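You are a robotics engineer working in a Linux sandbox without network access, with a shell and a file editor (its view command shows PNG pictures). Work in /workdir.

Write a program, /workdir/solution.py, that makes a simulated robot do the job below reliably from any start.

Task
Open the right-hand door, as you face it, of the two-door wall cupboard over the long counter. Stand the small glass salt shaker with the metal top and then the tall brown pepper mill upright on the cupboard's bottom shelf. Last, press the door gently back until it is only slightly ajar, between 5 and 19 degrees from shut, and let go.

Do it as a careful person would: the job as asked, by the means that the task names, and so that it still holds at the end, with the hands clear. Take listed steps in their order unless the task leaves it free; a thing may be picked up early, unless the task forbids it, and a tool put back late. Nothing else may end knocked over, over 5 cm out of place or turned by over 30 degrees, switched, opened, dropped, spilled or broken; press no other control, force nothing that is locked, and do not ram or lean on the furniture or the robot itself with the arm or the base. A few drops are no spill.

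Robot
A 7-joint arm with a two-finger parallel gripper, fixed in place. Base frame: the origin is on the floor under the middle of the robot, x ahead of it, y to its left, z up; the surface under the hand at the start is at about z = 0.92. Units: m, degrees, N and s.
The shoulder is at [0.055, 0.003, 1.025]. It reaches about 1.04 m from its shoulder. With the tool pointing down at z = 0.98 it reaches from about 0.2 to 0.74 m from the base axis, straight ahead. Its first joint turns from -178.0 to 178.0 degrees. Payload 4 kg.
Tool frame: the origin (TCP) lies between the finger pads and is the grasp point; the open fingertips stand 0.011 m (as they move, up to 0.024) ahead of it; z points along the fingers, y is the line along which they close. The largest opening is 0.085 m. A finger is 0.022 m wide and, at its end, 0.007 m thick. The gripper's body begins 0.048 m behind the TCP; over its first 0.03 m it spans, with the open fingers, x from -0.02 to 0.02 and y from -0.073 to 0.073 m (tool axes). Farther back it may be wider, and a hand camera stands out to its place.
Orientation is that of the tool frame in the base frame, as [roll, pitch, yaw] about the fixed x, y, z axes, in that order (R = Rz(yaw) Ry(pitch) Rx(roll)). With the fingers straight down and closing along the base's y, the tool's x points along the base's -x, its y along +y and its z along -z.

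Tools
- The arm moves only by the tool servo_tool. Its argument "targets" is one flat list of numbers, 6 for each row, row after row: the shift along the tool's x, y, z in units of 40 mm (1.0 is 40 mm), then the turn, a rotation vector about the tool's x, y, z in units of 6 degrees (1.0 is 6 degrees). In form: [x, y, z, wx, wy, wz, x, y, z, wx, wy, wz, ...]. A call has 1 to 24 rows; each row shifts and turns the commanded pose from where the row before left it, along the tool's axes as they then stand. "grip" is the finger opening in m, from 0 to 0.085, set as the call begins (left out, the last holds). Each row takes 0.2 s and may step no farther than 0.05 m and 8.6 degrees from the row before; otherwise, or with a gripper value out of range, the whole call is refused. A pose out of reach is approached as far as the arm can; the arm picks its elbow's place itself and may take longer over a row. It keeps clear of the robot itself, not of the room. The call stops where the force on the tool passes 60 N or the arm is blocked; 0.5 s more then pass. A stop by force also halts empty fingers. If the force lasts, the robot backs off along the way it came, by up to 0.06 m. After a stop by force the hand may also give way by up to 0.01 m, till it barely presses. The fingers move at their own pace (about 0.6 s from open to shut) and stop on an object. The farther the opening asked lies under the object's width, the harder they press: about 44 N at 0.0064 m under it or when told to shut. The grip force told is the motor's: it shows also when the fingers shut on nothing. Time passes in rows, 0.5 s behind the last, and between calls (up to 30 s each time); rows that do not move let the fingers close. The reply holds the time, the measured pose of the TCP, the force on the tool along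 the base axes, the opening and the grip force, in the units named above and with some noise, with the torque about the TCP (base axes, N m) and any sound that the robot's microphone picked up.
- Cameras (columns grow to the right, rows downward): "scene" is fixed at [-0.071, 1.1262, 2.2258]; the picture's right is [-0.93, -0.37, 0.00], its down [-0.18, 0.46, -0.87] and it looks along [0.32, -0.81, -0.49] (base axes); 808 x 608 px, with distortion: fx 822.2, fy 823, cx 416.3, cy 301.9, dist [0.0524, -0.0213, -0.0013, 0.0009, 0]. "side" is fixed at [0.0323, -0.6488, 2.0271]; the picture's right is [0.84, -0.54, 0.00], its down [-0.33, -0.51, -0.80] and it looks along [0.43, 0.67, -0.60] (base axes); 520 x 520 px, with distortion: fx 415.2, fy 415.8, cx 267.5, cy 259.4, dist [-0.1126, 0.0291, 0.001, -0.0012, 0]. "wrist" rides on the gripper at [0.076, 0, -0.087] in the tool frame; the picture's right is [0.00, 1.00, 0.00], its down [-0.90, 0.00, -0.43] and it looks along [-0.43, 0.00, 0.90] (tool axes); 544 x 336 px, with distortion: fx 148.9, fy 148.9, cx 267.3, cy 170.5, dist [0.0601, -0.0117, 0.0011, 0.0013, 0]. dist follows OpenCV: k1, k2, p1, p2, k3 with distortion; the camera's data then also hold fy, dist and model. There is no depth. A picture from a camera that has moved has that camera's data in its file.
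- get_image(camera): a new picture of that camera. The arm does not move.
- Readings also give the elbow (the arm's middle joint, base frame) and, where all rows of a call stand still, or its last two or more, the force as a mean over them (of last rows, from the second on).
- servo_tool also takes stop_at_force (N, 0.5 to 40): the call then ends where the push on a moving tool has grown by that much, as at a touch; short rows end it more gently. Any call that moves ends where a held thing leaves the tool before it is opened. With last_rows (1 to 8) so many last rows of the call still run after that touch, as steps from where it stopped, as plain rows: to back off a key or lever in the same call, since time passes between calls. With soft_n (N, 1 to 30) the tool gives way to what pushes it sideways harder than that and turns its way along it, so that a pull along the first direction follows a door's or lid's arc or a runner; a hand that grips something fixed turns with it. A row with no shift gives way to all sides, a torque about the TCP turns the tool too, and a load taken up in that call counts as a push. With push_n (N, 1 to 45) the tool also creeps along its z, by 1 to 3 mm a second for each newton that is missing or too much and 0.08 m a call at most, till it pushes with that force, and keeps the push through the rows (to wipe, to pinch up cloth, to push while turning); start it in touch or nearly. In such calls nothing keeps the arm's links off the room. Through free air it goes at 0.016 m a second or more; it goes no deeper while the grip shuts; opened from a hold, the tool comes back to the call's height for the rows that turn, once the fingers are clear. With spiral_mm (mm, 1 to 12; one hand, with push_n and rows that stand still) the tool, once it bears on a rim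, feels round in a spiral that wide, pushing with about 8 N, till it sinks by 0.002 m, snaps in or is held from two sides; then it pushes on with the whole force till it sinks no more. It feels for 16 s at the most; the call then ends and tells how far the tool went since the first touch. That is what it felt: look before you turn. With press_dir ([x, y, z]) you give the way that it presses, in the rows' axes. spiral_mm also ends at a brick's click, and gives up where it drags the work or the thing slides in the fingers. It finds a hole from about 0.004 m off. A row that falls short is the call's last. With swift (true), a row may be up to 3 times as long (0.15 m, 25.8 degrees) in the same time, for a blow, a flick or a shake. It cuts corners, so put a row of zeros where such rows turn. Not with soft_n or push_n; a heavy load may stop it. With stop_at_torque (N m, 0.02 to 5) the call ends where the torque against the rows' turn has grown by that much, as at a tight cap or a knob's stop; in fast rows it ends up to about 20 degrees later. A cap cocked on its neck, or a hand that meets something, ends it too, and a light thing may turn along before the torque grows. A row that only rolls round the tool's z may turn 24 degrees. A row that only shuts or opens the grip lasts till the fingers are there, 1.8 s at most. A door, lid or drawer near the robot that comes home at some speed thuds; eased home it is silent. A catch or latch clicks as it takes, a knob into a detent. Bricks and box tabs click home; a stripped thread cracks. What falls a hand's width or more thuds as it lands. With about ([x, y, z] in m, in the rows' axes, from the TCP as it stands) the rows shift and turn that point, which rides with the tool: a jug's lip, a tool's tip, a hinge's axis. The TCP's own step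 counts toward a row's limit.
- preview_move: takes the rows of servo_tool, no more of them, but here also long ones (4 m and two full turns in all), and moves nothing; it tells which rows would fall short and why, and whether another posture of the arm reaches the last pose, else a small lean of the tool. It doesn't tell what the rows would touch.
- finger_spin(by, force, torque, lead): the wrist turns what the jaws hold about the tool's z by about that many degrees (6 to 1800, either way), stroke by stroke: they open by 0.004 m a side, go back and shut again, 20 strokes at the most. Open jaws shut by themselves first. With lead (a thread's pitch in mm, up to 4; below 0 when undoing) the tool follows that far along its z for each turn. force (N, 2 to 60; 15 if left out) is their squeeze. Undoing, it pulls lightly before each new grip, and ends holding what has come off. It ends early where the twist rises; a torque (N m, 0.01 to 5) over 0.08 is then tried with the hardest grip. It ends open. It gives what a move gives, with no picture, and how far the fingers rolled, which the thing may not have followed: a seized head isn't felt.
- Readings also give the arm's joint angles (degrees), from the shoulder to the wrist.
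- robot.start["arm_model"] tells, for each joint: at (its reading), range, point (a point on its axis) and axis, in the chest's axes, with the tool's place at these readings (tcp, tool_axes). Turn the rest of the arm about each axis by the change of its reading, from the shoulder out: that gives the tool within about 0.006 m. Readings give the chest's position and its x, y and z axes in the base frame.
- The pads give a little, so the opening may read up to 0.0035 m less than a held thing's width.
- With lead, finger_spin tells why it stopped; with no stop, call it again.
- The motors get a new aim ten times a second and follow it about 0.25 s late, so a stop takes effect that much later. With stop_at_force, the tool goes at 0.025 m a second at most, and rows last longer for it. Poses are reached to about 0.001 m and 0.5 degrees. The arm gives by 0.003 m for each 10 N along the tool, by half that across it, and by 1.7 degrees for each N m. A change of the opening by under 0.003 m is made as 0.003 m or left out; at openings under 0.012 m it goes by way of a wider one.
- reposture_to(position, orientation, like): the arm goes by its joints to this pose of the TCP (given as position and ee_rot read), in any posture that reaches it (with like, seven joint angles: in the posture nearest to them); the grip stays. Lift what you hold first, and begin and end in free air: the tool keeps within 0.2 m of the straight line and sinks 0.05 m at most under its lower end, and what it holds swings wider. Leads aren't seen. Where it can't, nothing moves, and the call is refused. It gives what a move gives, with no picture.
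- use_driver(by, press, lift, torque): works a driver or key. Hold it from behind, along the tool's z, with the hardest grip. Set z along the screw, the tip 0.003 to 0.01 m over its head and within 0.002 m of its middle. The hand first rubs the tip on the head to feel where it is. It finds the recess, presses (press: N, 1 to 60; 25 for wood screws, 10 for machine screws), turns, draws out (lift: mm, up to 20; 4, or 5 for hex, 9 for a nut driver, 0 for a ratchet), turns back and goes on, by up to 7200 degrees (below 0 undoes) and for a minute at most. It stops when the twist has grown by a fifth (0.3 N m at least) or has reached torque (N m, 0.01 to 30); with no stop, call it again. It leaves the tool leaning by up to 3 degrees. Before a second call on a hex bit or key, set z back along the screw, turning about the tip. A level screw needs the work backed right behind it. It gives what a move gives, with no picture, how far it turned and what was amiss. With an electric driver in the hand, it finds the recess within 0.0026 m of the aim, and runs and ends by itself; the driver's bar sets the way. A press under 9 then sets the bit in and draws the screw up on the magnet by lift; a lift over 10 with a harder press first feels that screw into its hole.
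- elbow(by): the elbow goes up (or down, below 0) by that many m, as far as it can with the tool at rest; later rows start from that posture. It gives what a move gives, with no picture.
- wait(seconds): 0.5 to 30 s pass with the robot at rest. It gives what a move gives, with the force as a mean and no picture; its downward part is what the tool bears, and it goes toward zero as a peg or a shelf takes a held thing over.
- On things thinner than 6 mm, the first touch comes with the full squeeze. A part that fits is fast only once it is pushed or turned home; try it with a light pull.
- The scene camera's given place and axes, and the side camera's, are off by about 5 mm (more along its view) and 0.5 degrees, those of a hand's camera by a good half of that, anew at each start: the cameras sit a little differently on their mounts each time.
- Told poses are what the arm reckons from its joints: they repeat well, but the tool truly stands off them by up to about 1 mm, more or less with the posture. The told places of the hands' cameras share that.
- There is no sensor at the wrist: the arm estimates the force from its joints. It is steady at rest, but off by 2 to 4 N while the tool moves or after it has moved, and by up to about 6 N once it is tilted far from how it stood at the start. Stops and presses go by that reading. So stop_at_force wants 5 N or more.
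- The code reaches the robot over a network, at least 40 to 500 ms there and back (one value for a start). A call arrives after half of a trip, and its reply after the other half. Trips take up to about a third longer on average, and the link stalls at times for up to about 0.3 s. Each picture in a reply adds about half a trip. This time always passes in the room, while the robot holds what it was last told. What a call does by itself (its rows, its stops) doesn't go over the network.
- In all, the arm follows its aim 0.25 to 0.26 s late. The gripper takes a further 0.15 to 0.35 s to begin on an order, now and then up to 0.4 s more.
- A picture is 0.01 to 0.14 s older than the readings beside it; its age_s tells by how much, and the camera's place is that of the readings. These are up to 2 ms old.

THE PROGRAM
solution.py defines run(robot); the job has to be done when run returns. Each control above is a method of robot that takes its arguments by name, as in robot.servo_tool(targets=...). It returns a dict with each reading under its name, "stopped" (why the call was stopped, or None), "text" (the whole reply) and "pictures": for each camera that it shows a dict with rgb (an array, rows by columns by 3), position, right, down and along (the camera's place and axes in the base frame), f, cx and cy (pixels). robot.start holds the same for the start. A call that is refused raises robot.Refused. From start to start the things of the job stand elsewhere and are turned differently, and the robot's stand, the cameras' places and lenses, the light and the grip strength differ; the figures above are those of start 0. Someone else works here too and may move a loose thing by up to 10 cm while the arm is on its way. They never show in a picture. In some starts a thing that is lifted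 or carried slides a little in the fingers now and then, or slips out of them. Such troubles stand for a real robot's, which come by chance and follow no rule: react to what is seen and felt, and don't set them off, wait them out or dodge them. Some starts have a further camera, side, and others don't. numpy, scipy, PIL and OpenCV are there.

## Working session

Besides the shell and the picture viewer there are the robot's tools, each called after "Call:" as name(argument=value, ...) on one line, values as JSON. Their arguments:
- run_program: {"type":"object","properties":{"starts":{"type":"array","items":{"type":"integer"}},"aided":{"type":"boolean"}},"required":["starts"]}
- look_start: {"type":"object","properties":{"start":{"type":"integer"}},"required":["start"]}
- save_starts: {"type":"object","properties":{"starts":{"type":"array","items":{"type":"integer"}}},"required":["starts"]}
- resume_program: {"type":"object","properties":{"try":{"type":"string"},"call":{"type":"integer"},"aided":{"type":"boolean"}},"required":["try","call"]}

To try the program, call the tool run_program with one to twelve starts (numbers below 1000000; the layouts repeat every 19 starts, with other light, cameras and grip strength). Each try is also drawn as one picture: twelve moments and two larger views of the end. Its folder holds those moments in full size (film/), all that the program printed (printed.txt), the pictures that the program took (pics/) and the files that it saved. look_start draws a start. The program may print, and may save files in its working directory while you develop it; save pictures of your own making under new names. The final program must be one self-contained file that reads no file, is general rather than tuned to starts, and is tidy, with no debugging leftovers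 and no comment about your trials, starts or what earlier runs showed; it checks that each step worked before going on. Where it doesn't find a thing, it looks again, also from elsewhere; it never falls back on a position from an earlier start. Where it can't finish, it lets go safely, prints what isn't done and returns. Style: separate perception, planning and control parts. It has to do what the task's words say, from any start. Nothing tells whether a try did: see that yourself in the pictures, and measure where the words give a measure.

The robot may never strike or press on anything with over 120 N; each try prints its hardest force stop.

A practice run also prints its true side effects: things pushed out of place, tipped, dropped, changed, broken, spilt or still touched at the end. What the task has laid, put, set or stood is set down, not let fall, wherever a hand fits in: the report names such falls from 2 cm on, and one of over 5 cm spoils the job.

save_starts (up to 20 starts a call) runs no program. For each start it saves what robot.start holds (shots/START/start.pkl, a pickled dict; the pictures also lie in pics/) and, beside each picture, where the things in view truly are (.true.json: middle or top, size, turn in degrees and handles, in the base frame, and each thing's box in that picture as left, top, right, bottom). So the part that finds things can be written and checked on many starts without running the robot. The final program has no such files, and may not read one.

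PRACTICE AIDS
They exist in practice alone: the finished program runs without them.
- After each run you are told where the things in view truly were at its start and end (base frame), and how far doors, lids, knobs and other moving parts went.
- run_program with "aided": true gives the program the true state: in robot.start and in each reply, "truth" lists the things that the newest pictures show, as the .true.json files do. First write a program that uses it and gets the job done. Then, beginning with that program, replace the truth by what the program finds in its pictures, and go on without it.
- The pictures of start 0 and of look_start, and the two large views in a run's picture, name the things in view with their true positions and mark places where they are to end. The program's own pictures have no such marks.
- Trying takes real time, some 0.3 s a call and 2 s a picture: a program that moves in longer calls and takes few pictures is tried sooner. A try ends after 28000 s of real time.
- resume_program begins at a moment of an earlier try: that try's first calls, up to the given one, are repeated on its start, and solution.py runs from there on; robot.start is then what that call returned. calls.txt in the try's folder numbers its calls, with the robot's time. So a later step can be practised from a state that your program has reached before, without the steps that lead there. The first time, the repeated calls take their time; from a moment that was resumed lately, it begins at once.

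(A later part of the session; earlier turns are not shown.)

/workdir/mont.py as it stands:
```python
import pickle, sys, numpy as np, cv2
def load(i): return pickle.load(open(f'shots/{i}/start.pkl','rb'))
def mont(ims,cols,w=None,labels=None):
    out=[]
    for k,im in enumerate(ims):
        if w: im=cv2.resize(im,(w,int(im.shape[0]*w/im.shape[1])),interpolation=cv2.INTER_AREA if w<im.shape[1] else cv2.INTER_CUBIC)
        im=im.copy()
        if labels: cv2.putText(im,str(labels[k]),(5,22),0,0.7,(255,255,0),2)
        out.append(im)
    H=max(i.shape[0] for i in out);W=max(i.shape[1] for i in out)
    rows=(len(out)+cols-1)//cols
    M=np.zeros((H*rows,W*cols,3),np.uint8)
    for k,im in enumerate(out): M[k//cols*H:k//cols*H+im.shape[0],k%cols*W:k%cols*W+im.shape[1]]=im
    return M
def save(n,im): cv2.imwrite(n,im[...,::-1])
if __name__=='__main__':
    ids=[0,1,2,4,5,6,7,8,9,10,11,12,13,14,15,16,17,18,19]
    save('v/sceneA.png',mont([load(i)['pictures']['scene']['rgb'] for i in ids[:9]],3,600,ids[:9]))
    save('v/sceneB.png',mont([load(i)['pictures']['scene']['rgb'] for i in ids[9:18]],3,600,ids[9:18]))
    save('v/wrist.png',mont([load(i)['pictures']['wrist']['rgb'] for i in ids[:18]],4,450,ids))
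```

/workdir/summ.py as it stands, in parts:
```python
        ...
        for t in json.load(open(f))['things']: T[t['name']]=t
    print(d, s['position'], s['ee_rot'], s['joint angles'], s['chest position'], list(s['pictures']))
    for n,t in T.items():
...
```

View /workdir/v/sceneA.png

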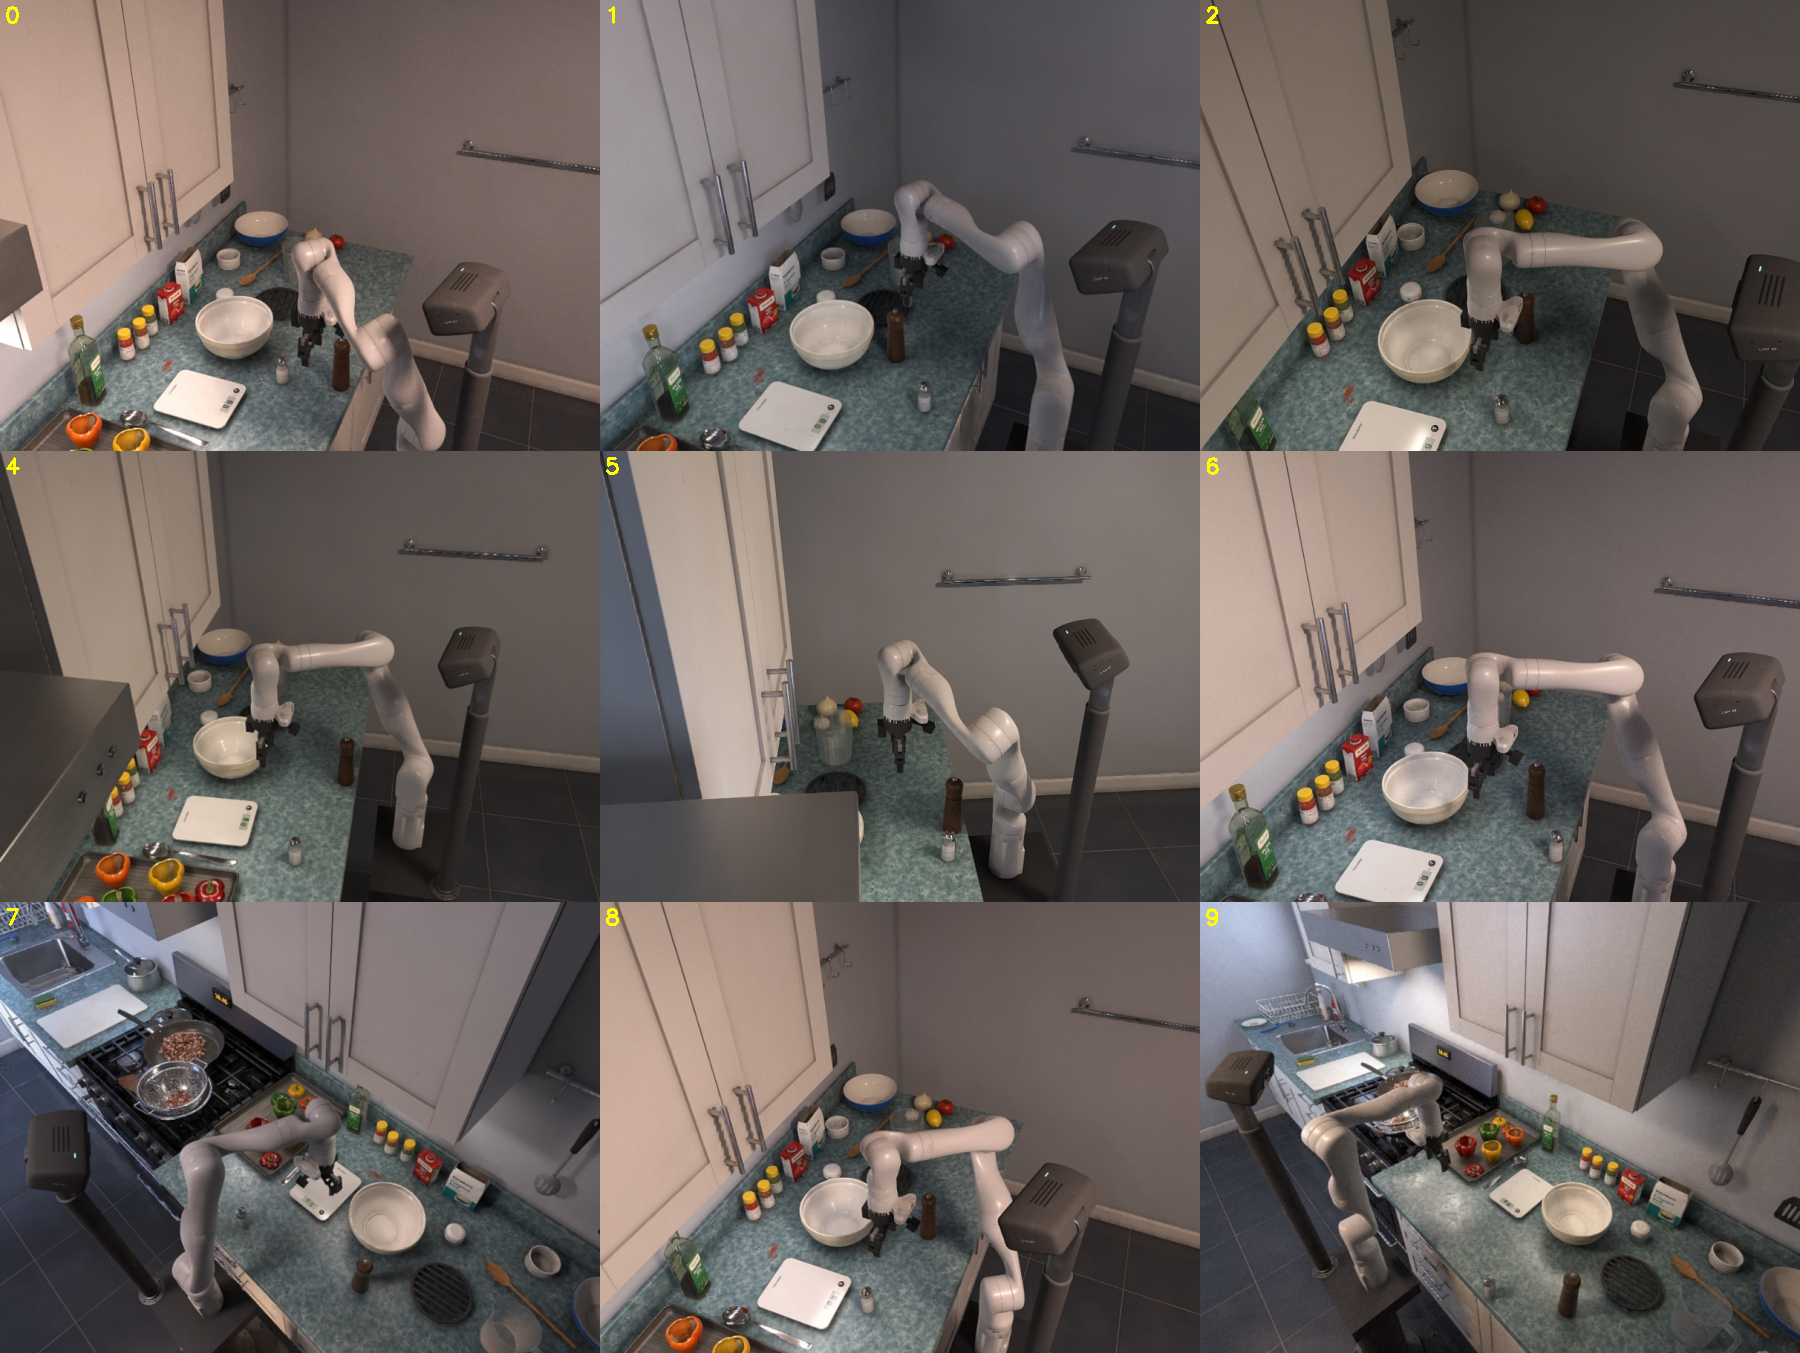

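View /workdir/v/sceneB.png

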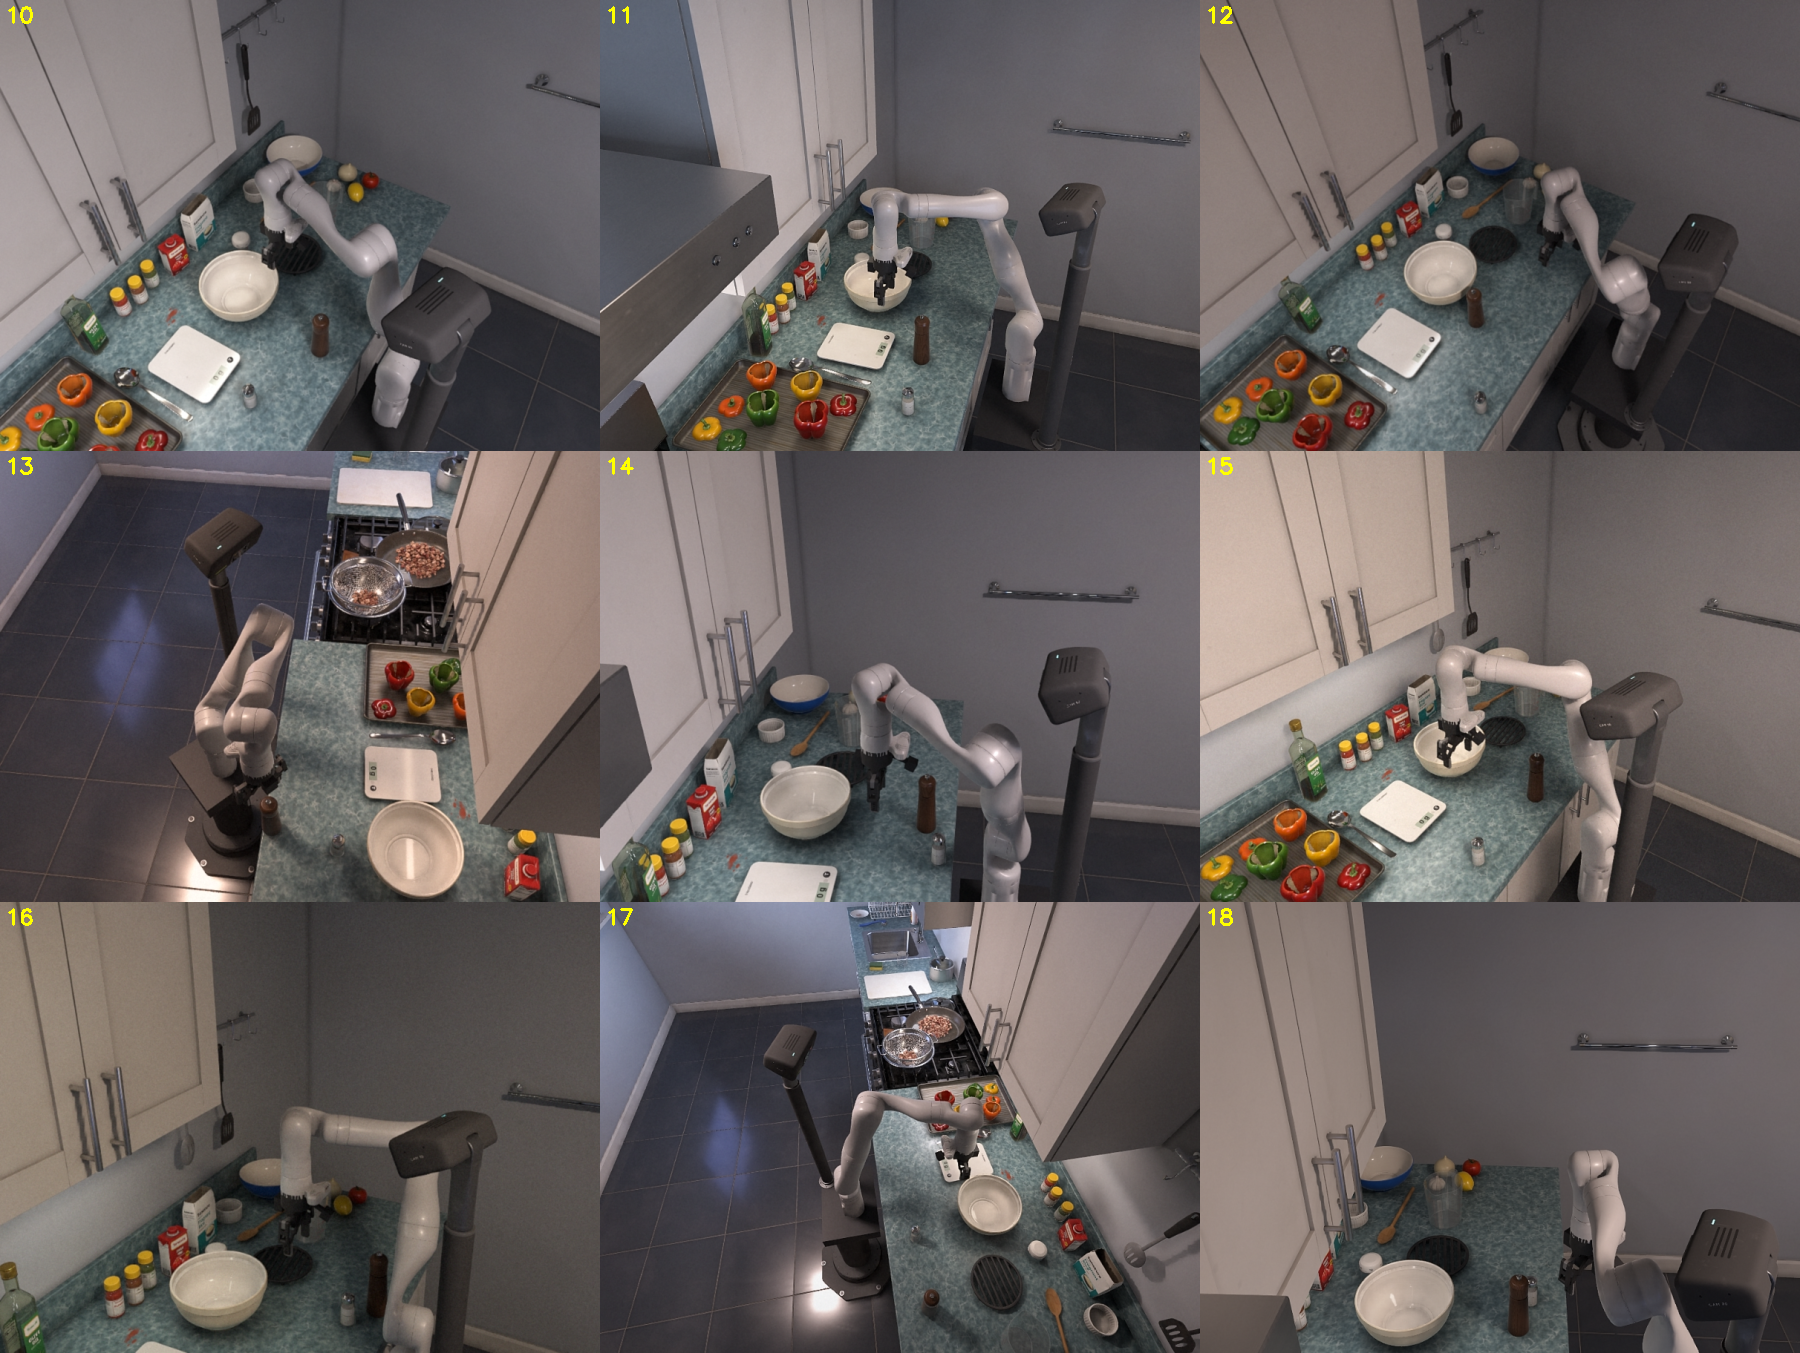

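View /workdir/v/wrist.png

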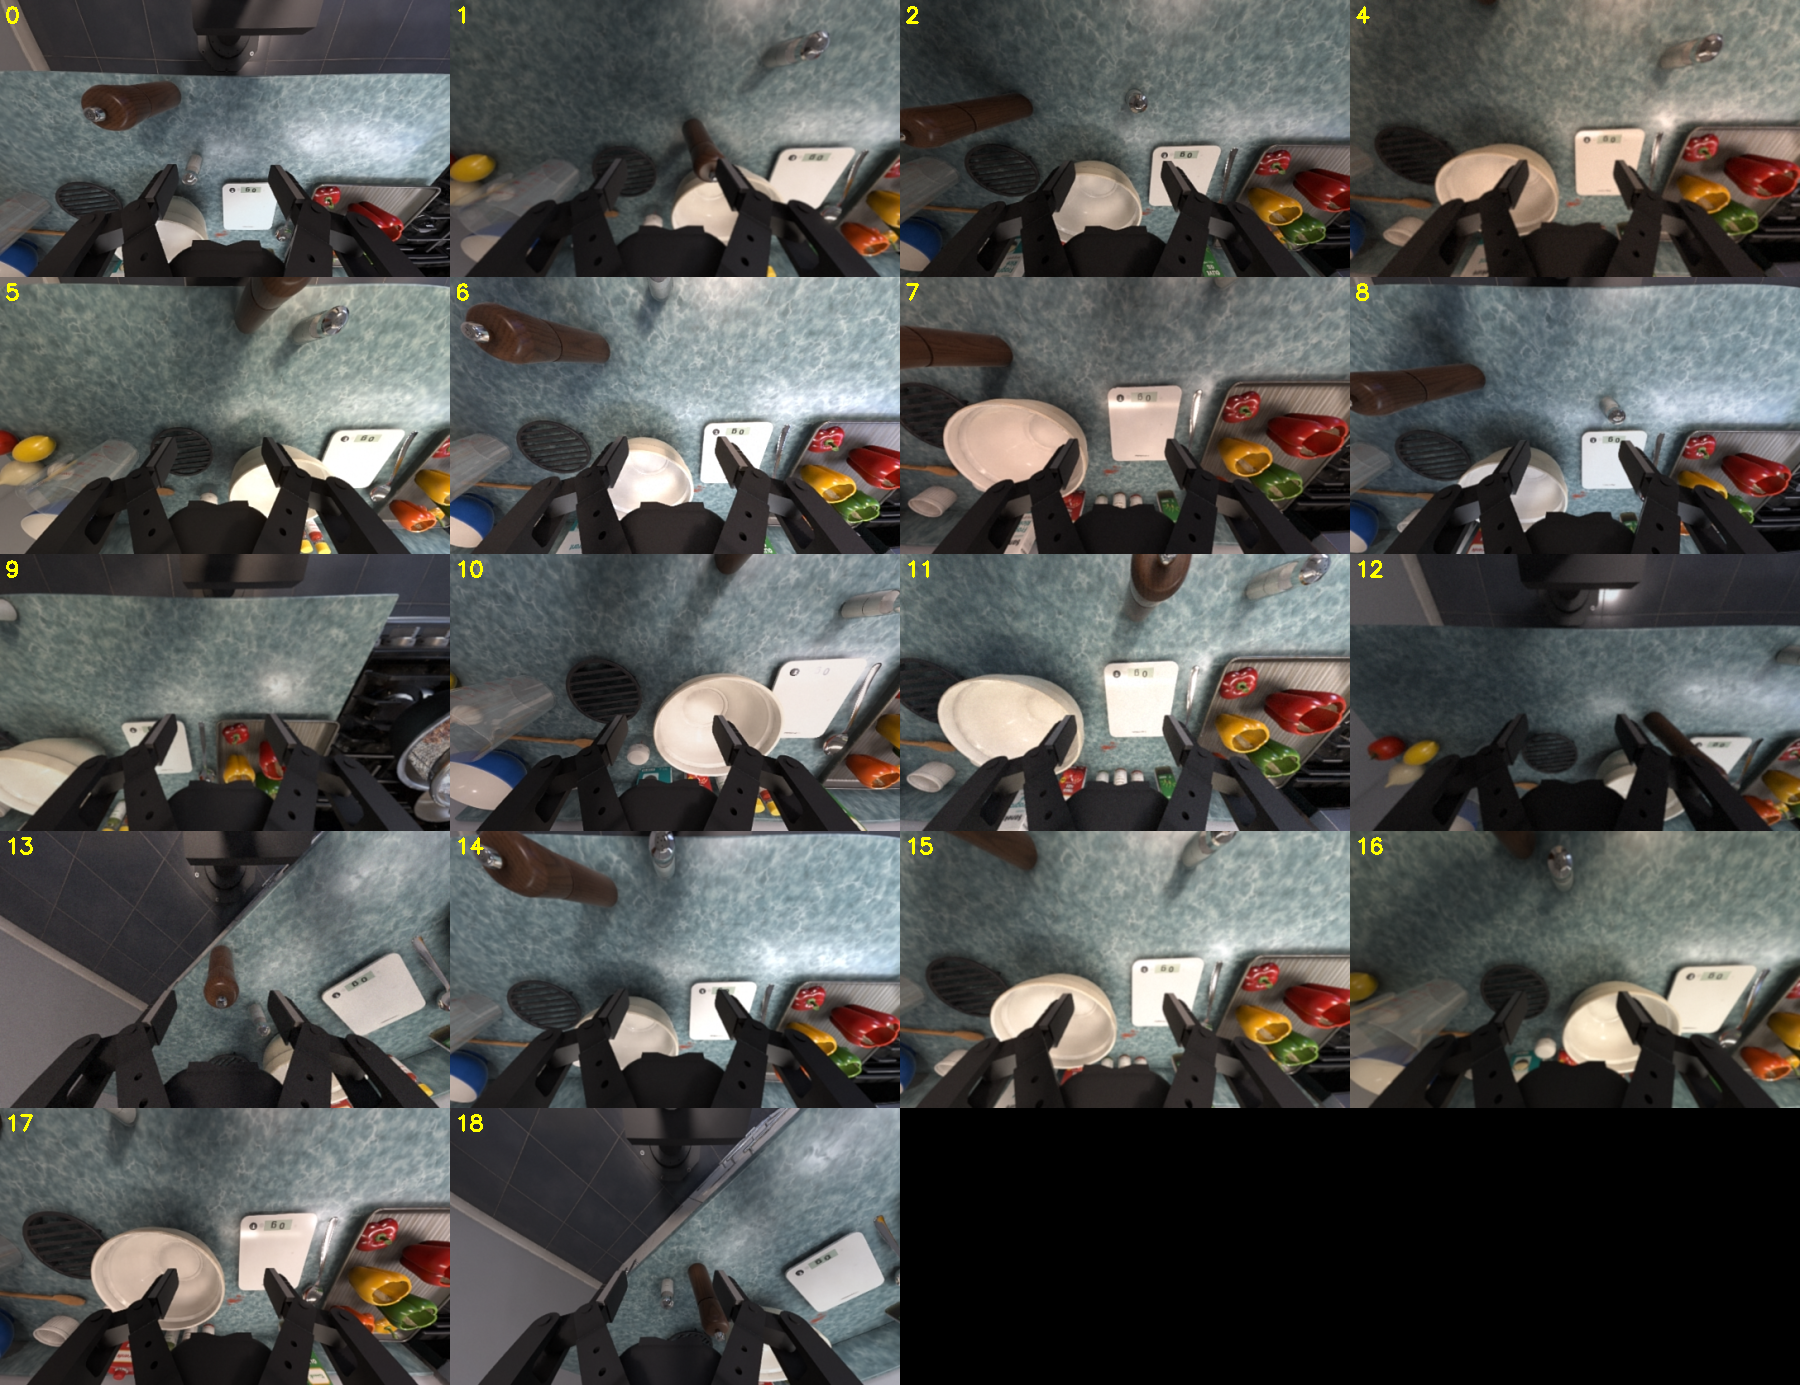

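```bash
cd /workdir; cat > kin.py <<'E'
import numpy as np
from scipy.spatial.transform import Rotation as Rot
def rotm(axis,ang):
    K=np.array([[0,-axis[2],axis[1]],[axis[2],0,-axis[0]],[-axis[1],axis[0],0]])
    s=np.sin(ang)[...,None,None];c=np.cos(ang)[...,None,None]
    return np.eye(3)+s*K+(1-c)*(K@K)
class Arm:
    def __init__(s,start):
        m=start['arm_model']
        s.q0=np.radians(m['at']); s.lim=np.radians(m['range'])
        C=np.array(start['chest axes']).T; o=np.array(start['chest position'])
        s.P=np.array(m['point'])@C.T+o; A=np.array(m['axis'])@C.T; s.A=A/np.linalg.norm(A,axis=1)[:,None]
        s.tcp=C@np.array(m['tcp'])+o; s.R0=Rot.from_matrix(C@np.array(m['tool_axes']).T).as_matrix()
    def fk(s,q):
        q=np.asarray(q,float); R=np.broadcast_to(np.eye(3),q.shape[:-1]+(3,3)); t=np.zeros(q.shape[:-1]+(3,))
        P=[];A=[]
        for j in range(7):
            p=R@s.P[j]+t; P.append(p); A.append(R@s.A[j])
            R=R@rotm(s.A[j],q[...,j]-s.q0[j]); t=p-R@s.P[j]
        return R@s.tcp+t, R@s.R0, np.stack(P,-2), np.stack(A,-2)
    def jac(s,q):
        p,R,P,A=s.fk(q)
        return p,R,np.concatenate([np.cross(A,p[...,None,:]-P),A],-1).swapaxes(-1,-2)
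    def ik(s,p,R,q,it=60,m=0.05):
        q=np.array(q,float)
        for _ in range(it):
            pp,RR,J=s.jac(q)
            e=np.concatenate([p-pp,Rot.from_matrix((R@RR.swapaxes(-1,-2)).reshape(-1,3,3)).as_rotvec().reshape(pp.shape)],-1)
            dq=(J.swapaxes(-1,-2)@np.linalg.solve(J@J.swapaxes(-1,-2)+1e-4*np.eye(6),e[...,None]))[...,0]
            dq*=np.minimum(1,0.4/(np.abs(dq).max(-1,keepdims=True)+1e-9))
            q=np.clip(q+dq,s.lim[:,0]+m,s.lim[:,1]-m)
        return q,np.linalg.norm(e*[1,1,1,.3,.3,.3],axis=-1)
def toolR(yaw,down=0.):
    y,d=np.radians(yaw),np.radians(down)
    z=np.array([np.cos(y)*np.cos(d),np.sin(y)*np.cos(d),-np.sin(d)]); yy=np.array([np.sin(y),-np.cos(y),0])
    return np.stack([np.cross(yy,z),yy,z],1)
E
cat > t1.py <<'E'
from kin import *
from mont import load
np.set_printoptions(precision=4,suppress=True,linewidth=200)
a=Arm(load(0))
for i in [0,1,2,9,12,16]:
    s=load(i); p,R,P,A=a.fk(np.radians(s['arm_model']['at'])); print(p-s['position'],P[3]-s['elbow'])
p,R,P,A=a.fk(np.zeros(7)); print(p,R,P,A,sep='\n')
rng=np.random.default_rng(0)
q,e=a.ik(np.array([0.45,0.064,1.52]),toolR(0),rng.uniform(a.lim[:,0],a.lim[:,1],(60,7)))
for qq in q[e<1e-3]: print(np.degrees(qq).round(0),a.fk(qq)[2][3])
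E
python3 t1.py
```

```text
[ 0.0001 -0.0001  0.0001] [0.0005 0.0004 0.0001]
[ 0.0003 -0.0001  0.0001] [0.0002 0.0005 0.0005]
[-0.      0.0001  0.0003] [ 0.0003 -0.0005  0.0005]
[0.0002 0.0001 0.0001] [-0.0003 -0.0001  0.0003]
[-0.0001  0.0001  0.    ] [0.0001 0.0007 0.0005]
[-0.0001  0.0002  0.    ] [-0.0004 -0.0003 -0.0002]
[0.06   0.0012 2.0696]
[[-1.     -0.0001 -0.    ]
 [ 0.0001 -1.     -0.0001]
 [-0.     -0.0001  1.    ]]
[[ 0.06    0.      0.8965]
 [ 0.06   -0.0054  1.0249]
 [ 0.06   -0.0117  1.2353]
 [ 0.06   -0.0054  1.4457]
 [ 0.06    0.001   1.6541]
 [ 0.0601  0.0011  1.7601]
 [ 0.0601  0.0013  1.9275]]
[[ 0.      0.      1.    ]
 [ 0.      1.      0.    ]
 [-0.      0.     -1.    ]
 [ 0.0001  1.      0.0001]
 [-0.0001  0.0001 -1.    ]
 [ 0.0001  1.      0.0001]
 [ 0.      0.0001 -1.    ]]
[139. -40.  19.  95. 119. 112. -55.] [ 0.2658 -0.1694  1.3506]
[-120.  -49.   -7.   94. -112.  104.   44.] [0.2132 0.278  1.3012]
[127.  38. 165.  95. -65.  46.  44.] [-0.0807  0.2172  1.3572]
[ -35.  -33.  -18.   94.  139.  -31. -154.] [-0.1318  0.1288  1.3766]
[-49. -36. -19.  94. -58.  39.  39.] [-0.1067  0.1822  1.3656]
[ 141.  -40.   19.   95.  -59. -114.  126.] [ 0.2742 -0.1631  1.3484]
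[113. -34.  18.  95. 103.  92. -62.] [ 0.1571 -0.214   1.374 ]
[ 164.   31.  169.   95.  165.  -26. -172.] [-0.1435  0.0768  1.3856]
[ 133.  -38.   19.   95.  -65. -108.  123.] [ 0.2413 -0.185   1.3565]
[-100.  -46.  -12.   94.   83.  -85. -131.] [0.1058 0.3007 1.3157]
[ 41. -27.   1.  94.  66.  45. -57.] [-0.0786 -0.1277  1.4012]
[172.  30. 171.  95.   0.  25.  -5.] [-0.1452  0.0465  1.3898]
[  58.  -27.    6.   95. -104.  -54.  118.] [-0.0371 -0.1657  1.3993]
[-130.  -50.   -3.   94.   59. -114. -141.] [0.2641 0.248  1.2968]
[ 128.  -37.   19.   95.  -69. -103.  121.] [ 0.2186 -0.1963  1.3617]
[172.  30. 171.  95.   0.  25.  -5.] [-0.1452  0.0465  1.3898]
[-108.  -47.  -10.   94. -103.   93.   48.] [0.151  0.2969 1.3089]
[-50. -36. -19.  94. -59.  40.  39.] [-0.1046  0.1855  1.3649]
[ -84.   30. -159.   94.  -86.  -75.  115.] [ 0.0649 -0.2117  1.389 ]
[116. -35.  19.  95. -76. -94. 118.] [ 0.1701 -0.2117  1.3716]
[ -35.   40. -157.   94.  123.  113.  -55.] [ 0.2675 -0.1684  1.3505]
[ 103.   43.  167.   95.   97.  -67. -130.] [0.0141 0.2833 1.3332]
[ 141.  -40.   19.   95.  -59. -114.  126.] [ 0.2742 -0.1631  1.3484]
[ 41. -27.   1.  94.  66.  45. -57.] [-0.0793 -0.1269  1.4012]
[ 11. -27.  -9.  94.  39.  30. -39.] [-0.1293 -0.0422  1.3983]
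[-127.   27. -171.   94. -107.  -47.  121.] [-0.0679 -0.1393  1.4012]
[103. -32.  17.  95. -83. -84. 116.] [ 0.1154 -0.217   1.3812]
[ -22.  -31.  -17.   94.  162.  -26. -172.] [-0.1434  0.0769  1.3852]
[-113.  -48.   -9.   94.   73.  -98. -134.] [0.1776 0.2909 1.3053]
```

Call:
look_start(start=13)

```text
t: 0.0
position: [0.3727, -0.0263, 1.1287]
ee_rot: [179.9, 0.0, -179.9]
force: [0.0, 0.0, 0.0]
wrist_torque: [0.0, 0.0, 0.0]
finger_gap: 0.0851
finger_force: 0.1
joint angles: [-117.4, -28.1, -71.2, 89.9, -26.9, 98.9, -135.9]
elbow: [0.145, 0.1849, 1.3928]
chest position: [-0.0001, 0.0, 1.0248]
chest axes: [[1.0, 0.0, 0.0], [0.0, 1.0, 0.0], [0.0, 0.0, 1.0]]
pictures: runs/002_start13/pics/000_scene.png, runs/002_start13/pics/000_wrist.png, runs/002_start13/pics/000_side.png
```

View /workdir/runs/002_start13/pics/000_side.png

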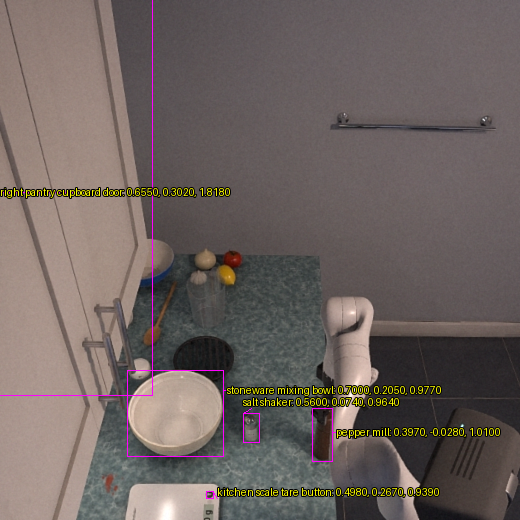

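```bash
cd /workdir; cat > exlib.py <<'E'
import pickle, time
np.set_printoptions(precision=4,suppress=True,linewidth=200)
class H:
    def __init__(s,robot):
        s.r=robot; s.last=robot.start; s.log=[]; s.pics=[]; s.cmd=s.pose(); s.truth={}; s.tr(robot.start)
    def tr(s,o):
        t=o.get('truth')
        if t:
            if isinstance(t,dict): t=t.get('things',t)
            for x in t: s.truth[x['name']]=x
    def pose(s): return np.array(s.last['position']),Rot.from_euler('xyz',s.last['ee_rot'],degrees=True).as_matrix()
    def rec(s,o,tag,show=True):
        s.last=o; s.tr(o); s.log.append((tag,{k:v for k,v in o.items() if k!='pictures'}))
        if show: print(tag,'t',o['t'],o['position'],o['ee_rot'],'F',o['force'],'T',o['wrist_torque'],'gap',o['finger_gap'],o['finger_force'],'q',o['joint angles'],o['stopped'],list(o.get('pictures',{})))
        return o
    def rows(s,poses):
        p,R=s.cmd; out=[]
        for p2,R2 in poses:
            out+=list(R.T@(p2-p)/0.04)+list(np.degrees(Rot.from_matrix(R.T@R2).as_rotvec())/6); p,R=p2,R2
        return [float(x) for x in out]
    def path(s,poses,tag='path',**kw):
        for i in range(0,len(poses),24):
            o=s.rec(s.r.servo_tool(targets=s.rows(poses[i:i+24]),**kw),tag)
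            s.cmd=poses[i:i+24][-1]
            if o['stopped'] or 'soft_n' in kw or 'push_n' in kw: s.cmd=s.pose(); break
        return o
    def line(s,p2,R2=None,step=0.03,rstep=6,tag='line',**kw):
        p,R=s.cmd; p2=np.array(p2,float); R2=R if R2 is None else R2
        v=Rot.from_matrix(R.T@R2).as_rotvec(); n=int(max(1,np.ceil(np.linalg.norm(p2-p)/step),np.ceil(np.degrees(np.linalg.norm(v))/rstep)))
        return s.path([(p+(p2-p)*k/n,R@Rot.from_rotvec(v*k/n).as_matrix()) for k in range(1,n+1)],tag,**kw)
    def grip(s,g): return s.rec(s.r.servo_tool(targets=[0]*6,grip=g),'grip')
    def repo(s,p,R,like=None):
        kw={} if like is None else dict(like=[float(x) for x in like])
        o=s.rec(s.r.reposture_to(position=[float(x) for x in p],orientation=[float(x) for x in Rot.from_matrix(R).as_euler('xyz',degrees=True)],**kw),'repo'); s.cmd=s.pose(); return o
    def pic(s,*cams):
        for c in cams or ['wrist']:
            o=s.rec(s.r.get_image(camera=c),'pic',False); s.pics.append((c,o['pictures'][c],{k:v for k,v in o.items() if k!='pictures'}))
    def dump(s): pickle.dump(dict(log=s.log,pics=s.pics),open('dump.pkl','wb'))
def Rz(a): return Rot.from_euler('z',a,degrees=True).as_matrix()
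E
cat > ex1.py <<'E'
def run(robot):
    h=H(robot); print(robot.start.get('truth'))
    try:
        d=h.truth['right pantry cupboard door']; piv=np.array(d['pivot']); hd=np.array(d['handles'][0])
        o=h.line(h.cmd[0]+[0,0,0.15]); print(o['text'])
        print(robot.preview_move(targets=[0,0,-2,0,0,0, 0,0,0,0,10,0, 0,0,20,0,0,0]))
        o=h.repo([0.42,0.064,1.50],toolR(0),[-108,-47,-10,94,-103,93,48]); print(o['text'])
        h.pic('wrist','scene','side')
        h.line([0.45,0.064,1.57],toolR(0,-20)); h.pic()
        h.line([0.55,0.064,1.57],toolR(0)); h.pic()
        h.line([0.62,0.064,1.57],grip=0.045); h.pic()
        h.line([0.678,0.064,1.57],step=0.015); h.pic()
        h.grip(0.0); h.pic()
        for a0 in range(0,90,10):
            ps=[]
            for a in np.arange(a0+2,a0+10.1,2):
                p=piv+Rz(a)@(hd-piv); p[2]=1.57
                ps.append((p,toolR(a*0.4)))
            o=h.path(ps,'arc%d'%a0)
            h.pic()
            print(h.truth['right pantry cupboard door']['now'])
            if o['stopped']: break
        h.pic('scene','side')
        h.grip(0.04)
        p,R=h.cmd
        h.line(p-R[:,2]*0.07); h.pic()
        h.line(h.cmd[0]+[0,0.25,0],toolR(0)); h.pic('wrist','scene')
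        h.line([0.45,-0.08,1.6],toolR(0),grip=0.085); h.pic()
        h.line([0.60,-0.08,1.6],toolR(0)); h.pic()
        h.line([0.60,-0.0,1.6],toolR(0,-20)); h.pic('wrist','scene','side')
    finally: h.dump()
E
cat kin.py exlib.py ex1.py > solution.py
```

```text
(no output)
```

Call:
run_program(starts=[0], aided=true)

```text
start 0: the program crashed; ended at 5 s after 3 calls; force stops 0; side effects: none; picture: runs/003_start0/film.png
truly, at the start (base frame, m): right pantry cupboard door middle [0.727, -0.099, 1.818], turned to 0.0 degrees (shut 0.0, open 108.0); salt shaker middle [0.493, -0.118, 0.964], turned -49.0 degrees; pepper mill middle [0.324, -0.163, 1.01], turned -75.0 degrees; kitchen scale tare button middle [0.591, -0.013, 0.939], slid to -0.0 (shut 0.0, open 0.002); kitchen scale middle [0.675, 0.045, 0.929], turned -88.0 degrees; stoneware mixing bowl middle [0.69, -0.2, 0.977], turned -90.0 degrees
truly, at the end (base frame, m): right pantry cupboard door middle [0.727, -0.099, 1.818], turned to 0.0 degrees (shut 0.0, open 108.0); salt shaker middle [0.493, -0.118, 0.964], turned -49.0 degrees; pepper mill middle [0.324, -0.163, 1.01], turned -75.0 degrees; kitchen scale tare button middle [0.591, -0.013, 0.939], slid to -0.0 (shut 0.0, open 0.002)
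truly, parts that move: right pantry cupboard door turns from 0 (shut) to 108 (open) degrees: 0 at the start, 0 to 0 on the way, 0 at the end; kitchen scale tare button slides from 0 (shut) to 2 (open) mm: -0 at the start, -0 to -0 on the way, -0 at the end
s: [[1.0, 0.0, 0.0], [0.0, 1.0, 0.0], [0.0, 0.0, 1.0]]
{'stopped': None, 'text': 'would fall short: row 1, 2, 3 (row 1: joint 1, 6 at its end (1 is at the shoulder); short by 0.079 m and 0.0 degrees; no clear posture reaches the last pose from here; it does with the tool turned by [15.0, 0.0, -26.0] degrees about the base axes)', 'would fall short': 'row 1, 2, 3 (row 1: joint 1, 6 at its end (1 is at the shoulder); short by 0.079 m and 0.0 degrees; no clear posture reaches the last pose from here; it does with the tool turned by [15.0, 0.0, -26.0] degrees about the base axes)', 'truth': [{'name': 'right pantry cupboard door', 'centre': [0.727, -0.099, 1.818], 'handles': [[0.68, 0.064, 1.57]], 'moves': 'turns', 'axis': [0.0, 0.0, 1.0], 'pivot': [0.718, -0.298, 1.82], 'now': 0.0, 'shut_open': [0.0, 108.0]}, {'name': 'salt shaker', 'centre': [0.493, -0.118, 0.964], 'size': [0.042, 0.042, 0.088], 'yaw': -49.0, 'tilt': 0, 'foot_top_z': [0.92, 1.008]}, {'name': 'pepper mill', 'centre': [0.324, -0.163, 1.01], 'size': [0.056, 0.056, 0.18], 'yaw': -75.0, 'tilt': 0, 'foot_top_z': [0.92, 1.1]}, {'name': 'kitchen scale tare button', 'centre': [0.591, -0.013, 0.939], 'handles': [[0.591, -0.013, 0.941]], 'moves': 'slides', 'axis': [0.0, 0.0, -1.0], 'now': -0.0, 'shut_open': [0.0, 0.002]}], 'pictures': {}}
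Traceback (most recent call last):
  File "solution.py", line 82, in run
    o=h.repo([0.42,0.064,1.50],toolR(0),[-108,-47,-10,94,-103,93,48]); print(o['text'])
  File "solution.py", line 70, in repo
    o=s.rec(s.r.reposture_to(position=[float(x) for x in p],orientation=[float(x) for x in Rot.from_matrix(R).as_euler('xyz',degrees=True)],**kw),'repo'); s.cmd=s.pose(); return o
            ~~~~~~~~~~~~~~~~^^^^^^^^^^^^^^^^^^^^^^^^^^^^^^^^^^^^^^^^^^^^^^^^^^^^^^^^^^^^^^^^^^^^^^^^^^^^^^^^^^^^^^^^^^^^^^^^^^^^^^^^^^^^^^^^^^^^^
Refused: it found no way there; nothing moved
```

```bash
cd /workdir; ls -R runs/003_start0; cat runs/003_start0/calls.txt; cut -c1-400 runs/003_start0/printed.txt | head -30
```

```text
runs/003_start0:
calls.txt
dump.pkl
film
film.png
pics
printed.txt
solution.py

runs/003_start0/film:
00_0s.png
01_0s.png
02_0s.png
03_0s.png
04_0s.png
05_0s.png
06_5s.png
07_5s.png
08_5s.png
09_5s.png
10_5s.png
11_5s.png

runs/003_start0/pics:
000_scene.json
000_scene.png
000_side.json
000_side.png
000_wrist.json
000_wrist.png
1 4.7 s servo_tool
2 4.8 s preview_move
[{'name': 'right pantry cupboard door', 'centre': [0.727, -0.099, 1.818], 'handles': [[0.68, 0.064, 1.57]], 'moves': 'turns', 'axis': [0.0, 0.0, 1.0], 'pivot': [0.718, -0.298, 1.82], 'now': 0.0, 'shut_open': [0.0, 108.0]}, {'name': 'salt shaker', 'centre': [0.493, -0.118, 0.964], 'size': [0.042, 0.042, 0.088], 'yaw': -49.0, 'tilt': 0, 'foot_top_z': [0.92, 1.008]}, {'name': 'pepper mill', 'centre':
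line t 4.7 [0.3708, -0.0458, 1.2792] [180.0, 0.0, -180.0] F [-0.2, -1.6, -1.0] T [0.08, 0.01, -0.25] gap 0.0851 0.0 q [-165.0, -6.1, -146.2, 57.1, -3.8, 117.7, -163.1] None []
t: 4.7
position: [0.3708, -0.0458, 1.2792]
ee_rot: [180.0, 0.0, -180.0]
force: [-0.2, -1.6, -1.0]
wrist_torque: [0.08, 0.01, -0.25]
finger_gap: 0.0851
finger_force: 0.0
joint angles: [-165.0, -6.1, -146.2, 57.1, -3.8, 117.7, -163.1]
elbow: [0.1021, 0.0291, 1.4429]
joints allow a turn about the tool's z of: [10.0, -340.0]
chest position: [0.0, -0.0, 1.0249]
chest axes: [[1.0, 0.0, 0.0], [0.0, 1.0, 0.0], [0.0, 0.0, 1.0]]
{'stopped': None, 'text': 'would fall short: row 1, 2, 3 (row 1: joint 1, 6 at its end (1 is at the shoulder); short by 0.079 m and 0.0 degrees; no clear posture reaches the last pose from here; it does with the tool turned by [15.0, 0.0, -26.0] degrees about the base axes)', 'would fall short': 'row 1, 2, 3 (row 1: joint 1, 6 at its end (1 is at the shoulder); short by 0.079 m and 0.0 degrees; no
Traceback (most recent call last):
  File "solution.py", line 82, in run
    o=h.repo([0.42,0.064,1.50],toolR(0),[-108,-47,-10,94,-103,93,48]); print(o['text'])
  File "solution.py", line 70, in repo
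    o=s.rec(s.r.reposture_to(position=[float(x) for x in p],orientation=[float(x) for x in Rot.from_matrix(R).as_euler('xyz',degrees=True)],**kw),'repo'); s.cmd=s.pose(); return o
            ~~~~~~~~~~~~~~~~^^^^^^^^^^^^^^^^^^^^^^^^^^^^^^^^^^^^^^^^^^^^^^^^^^^^^^^^^^^^^^^^^^^^^^^^^^^^^^^^^^^^^^^^^^^^^^^^^^^^^^^^^^^^^^^^^^^^^
```

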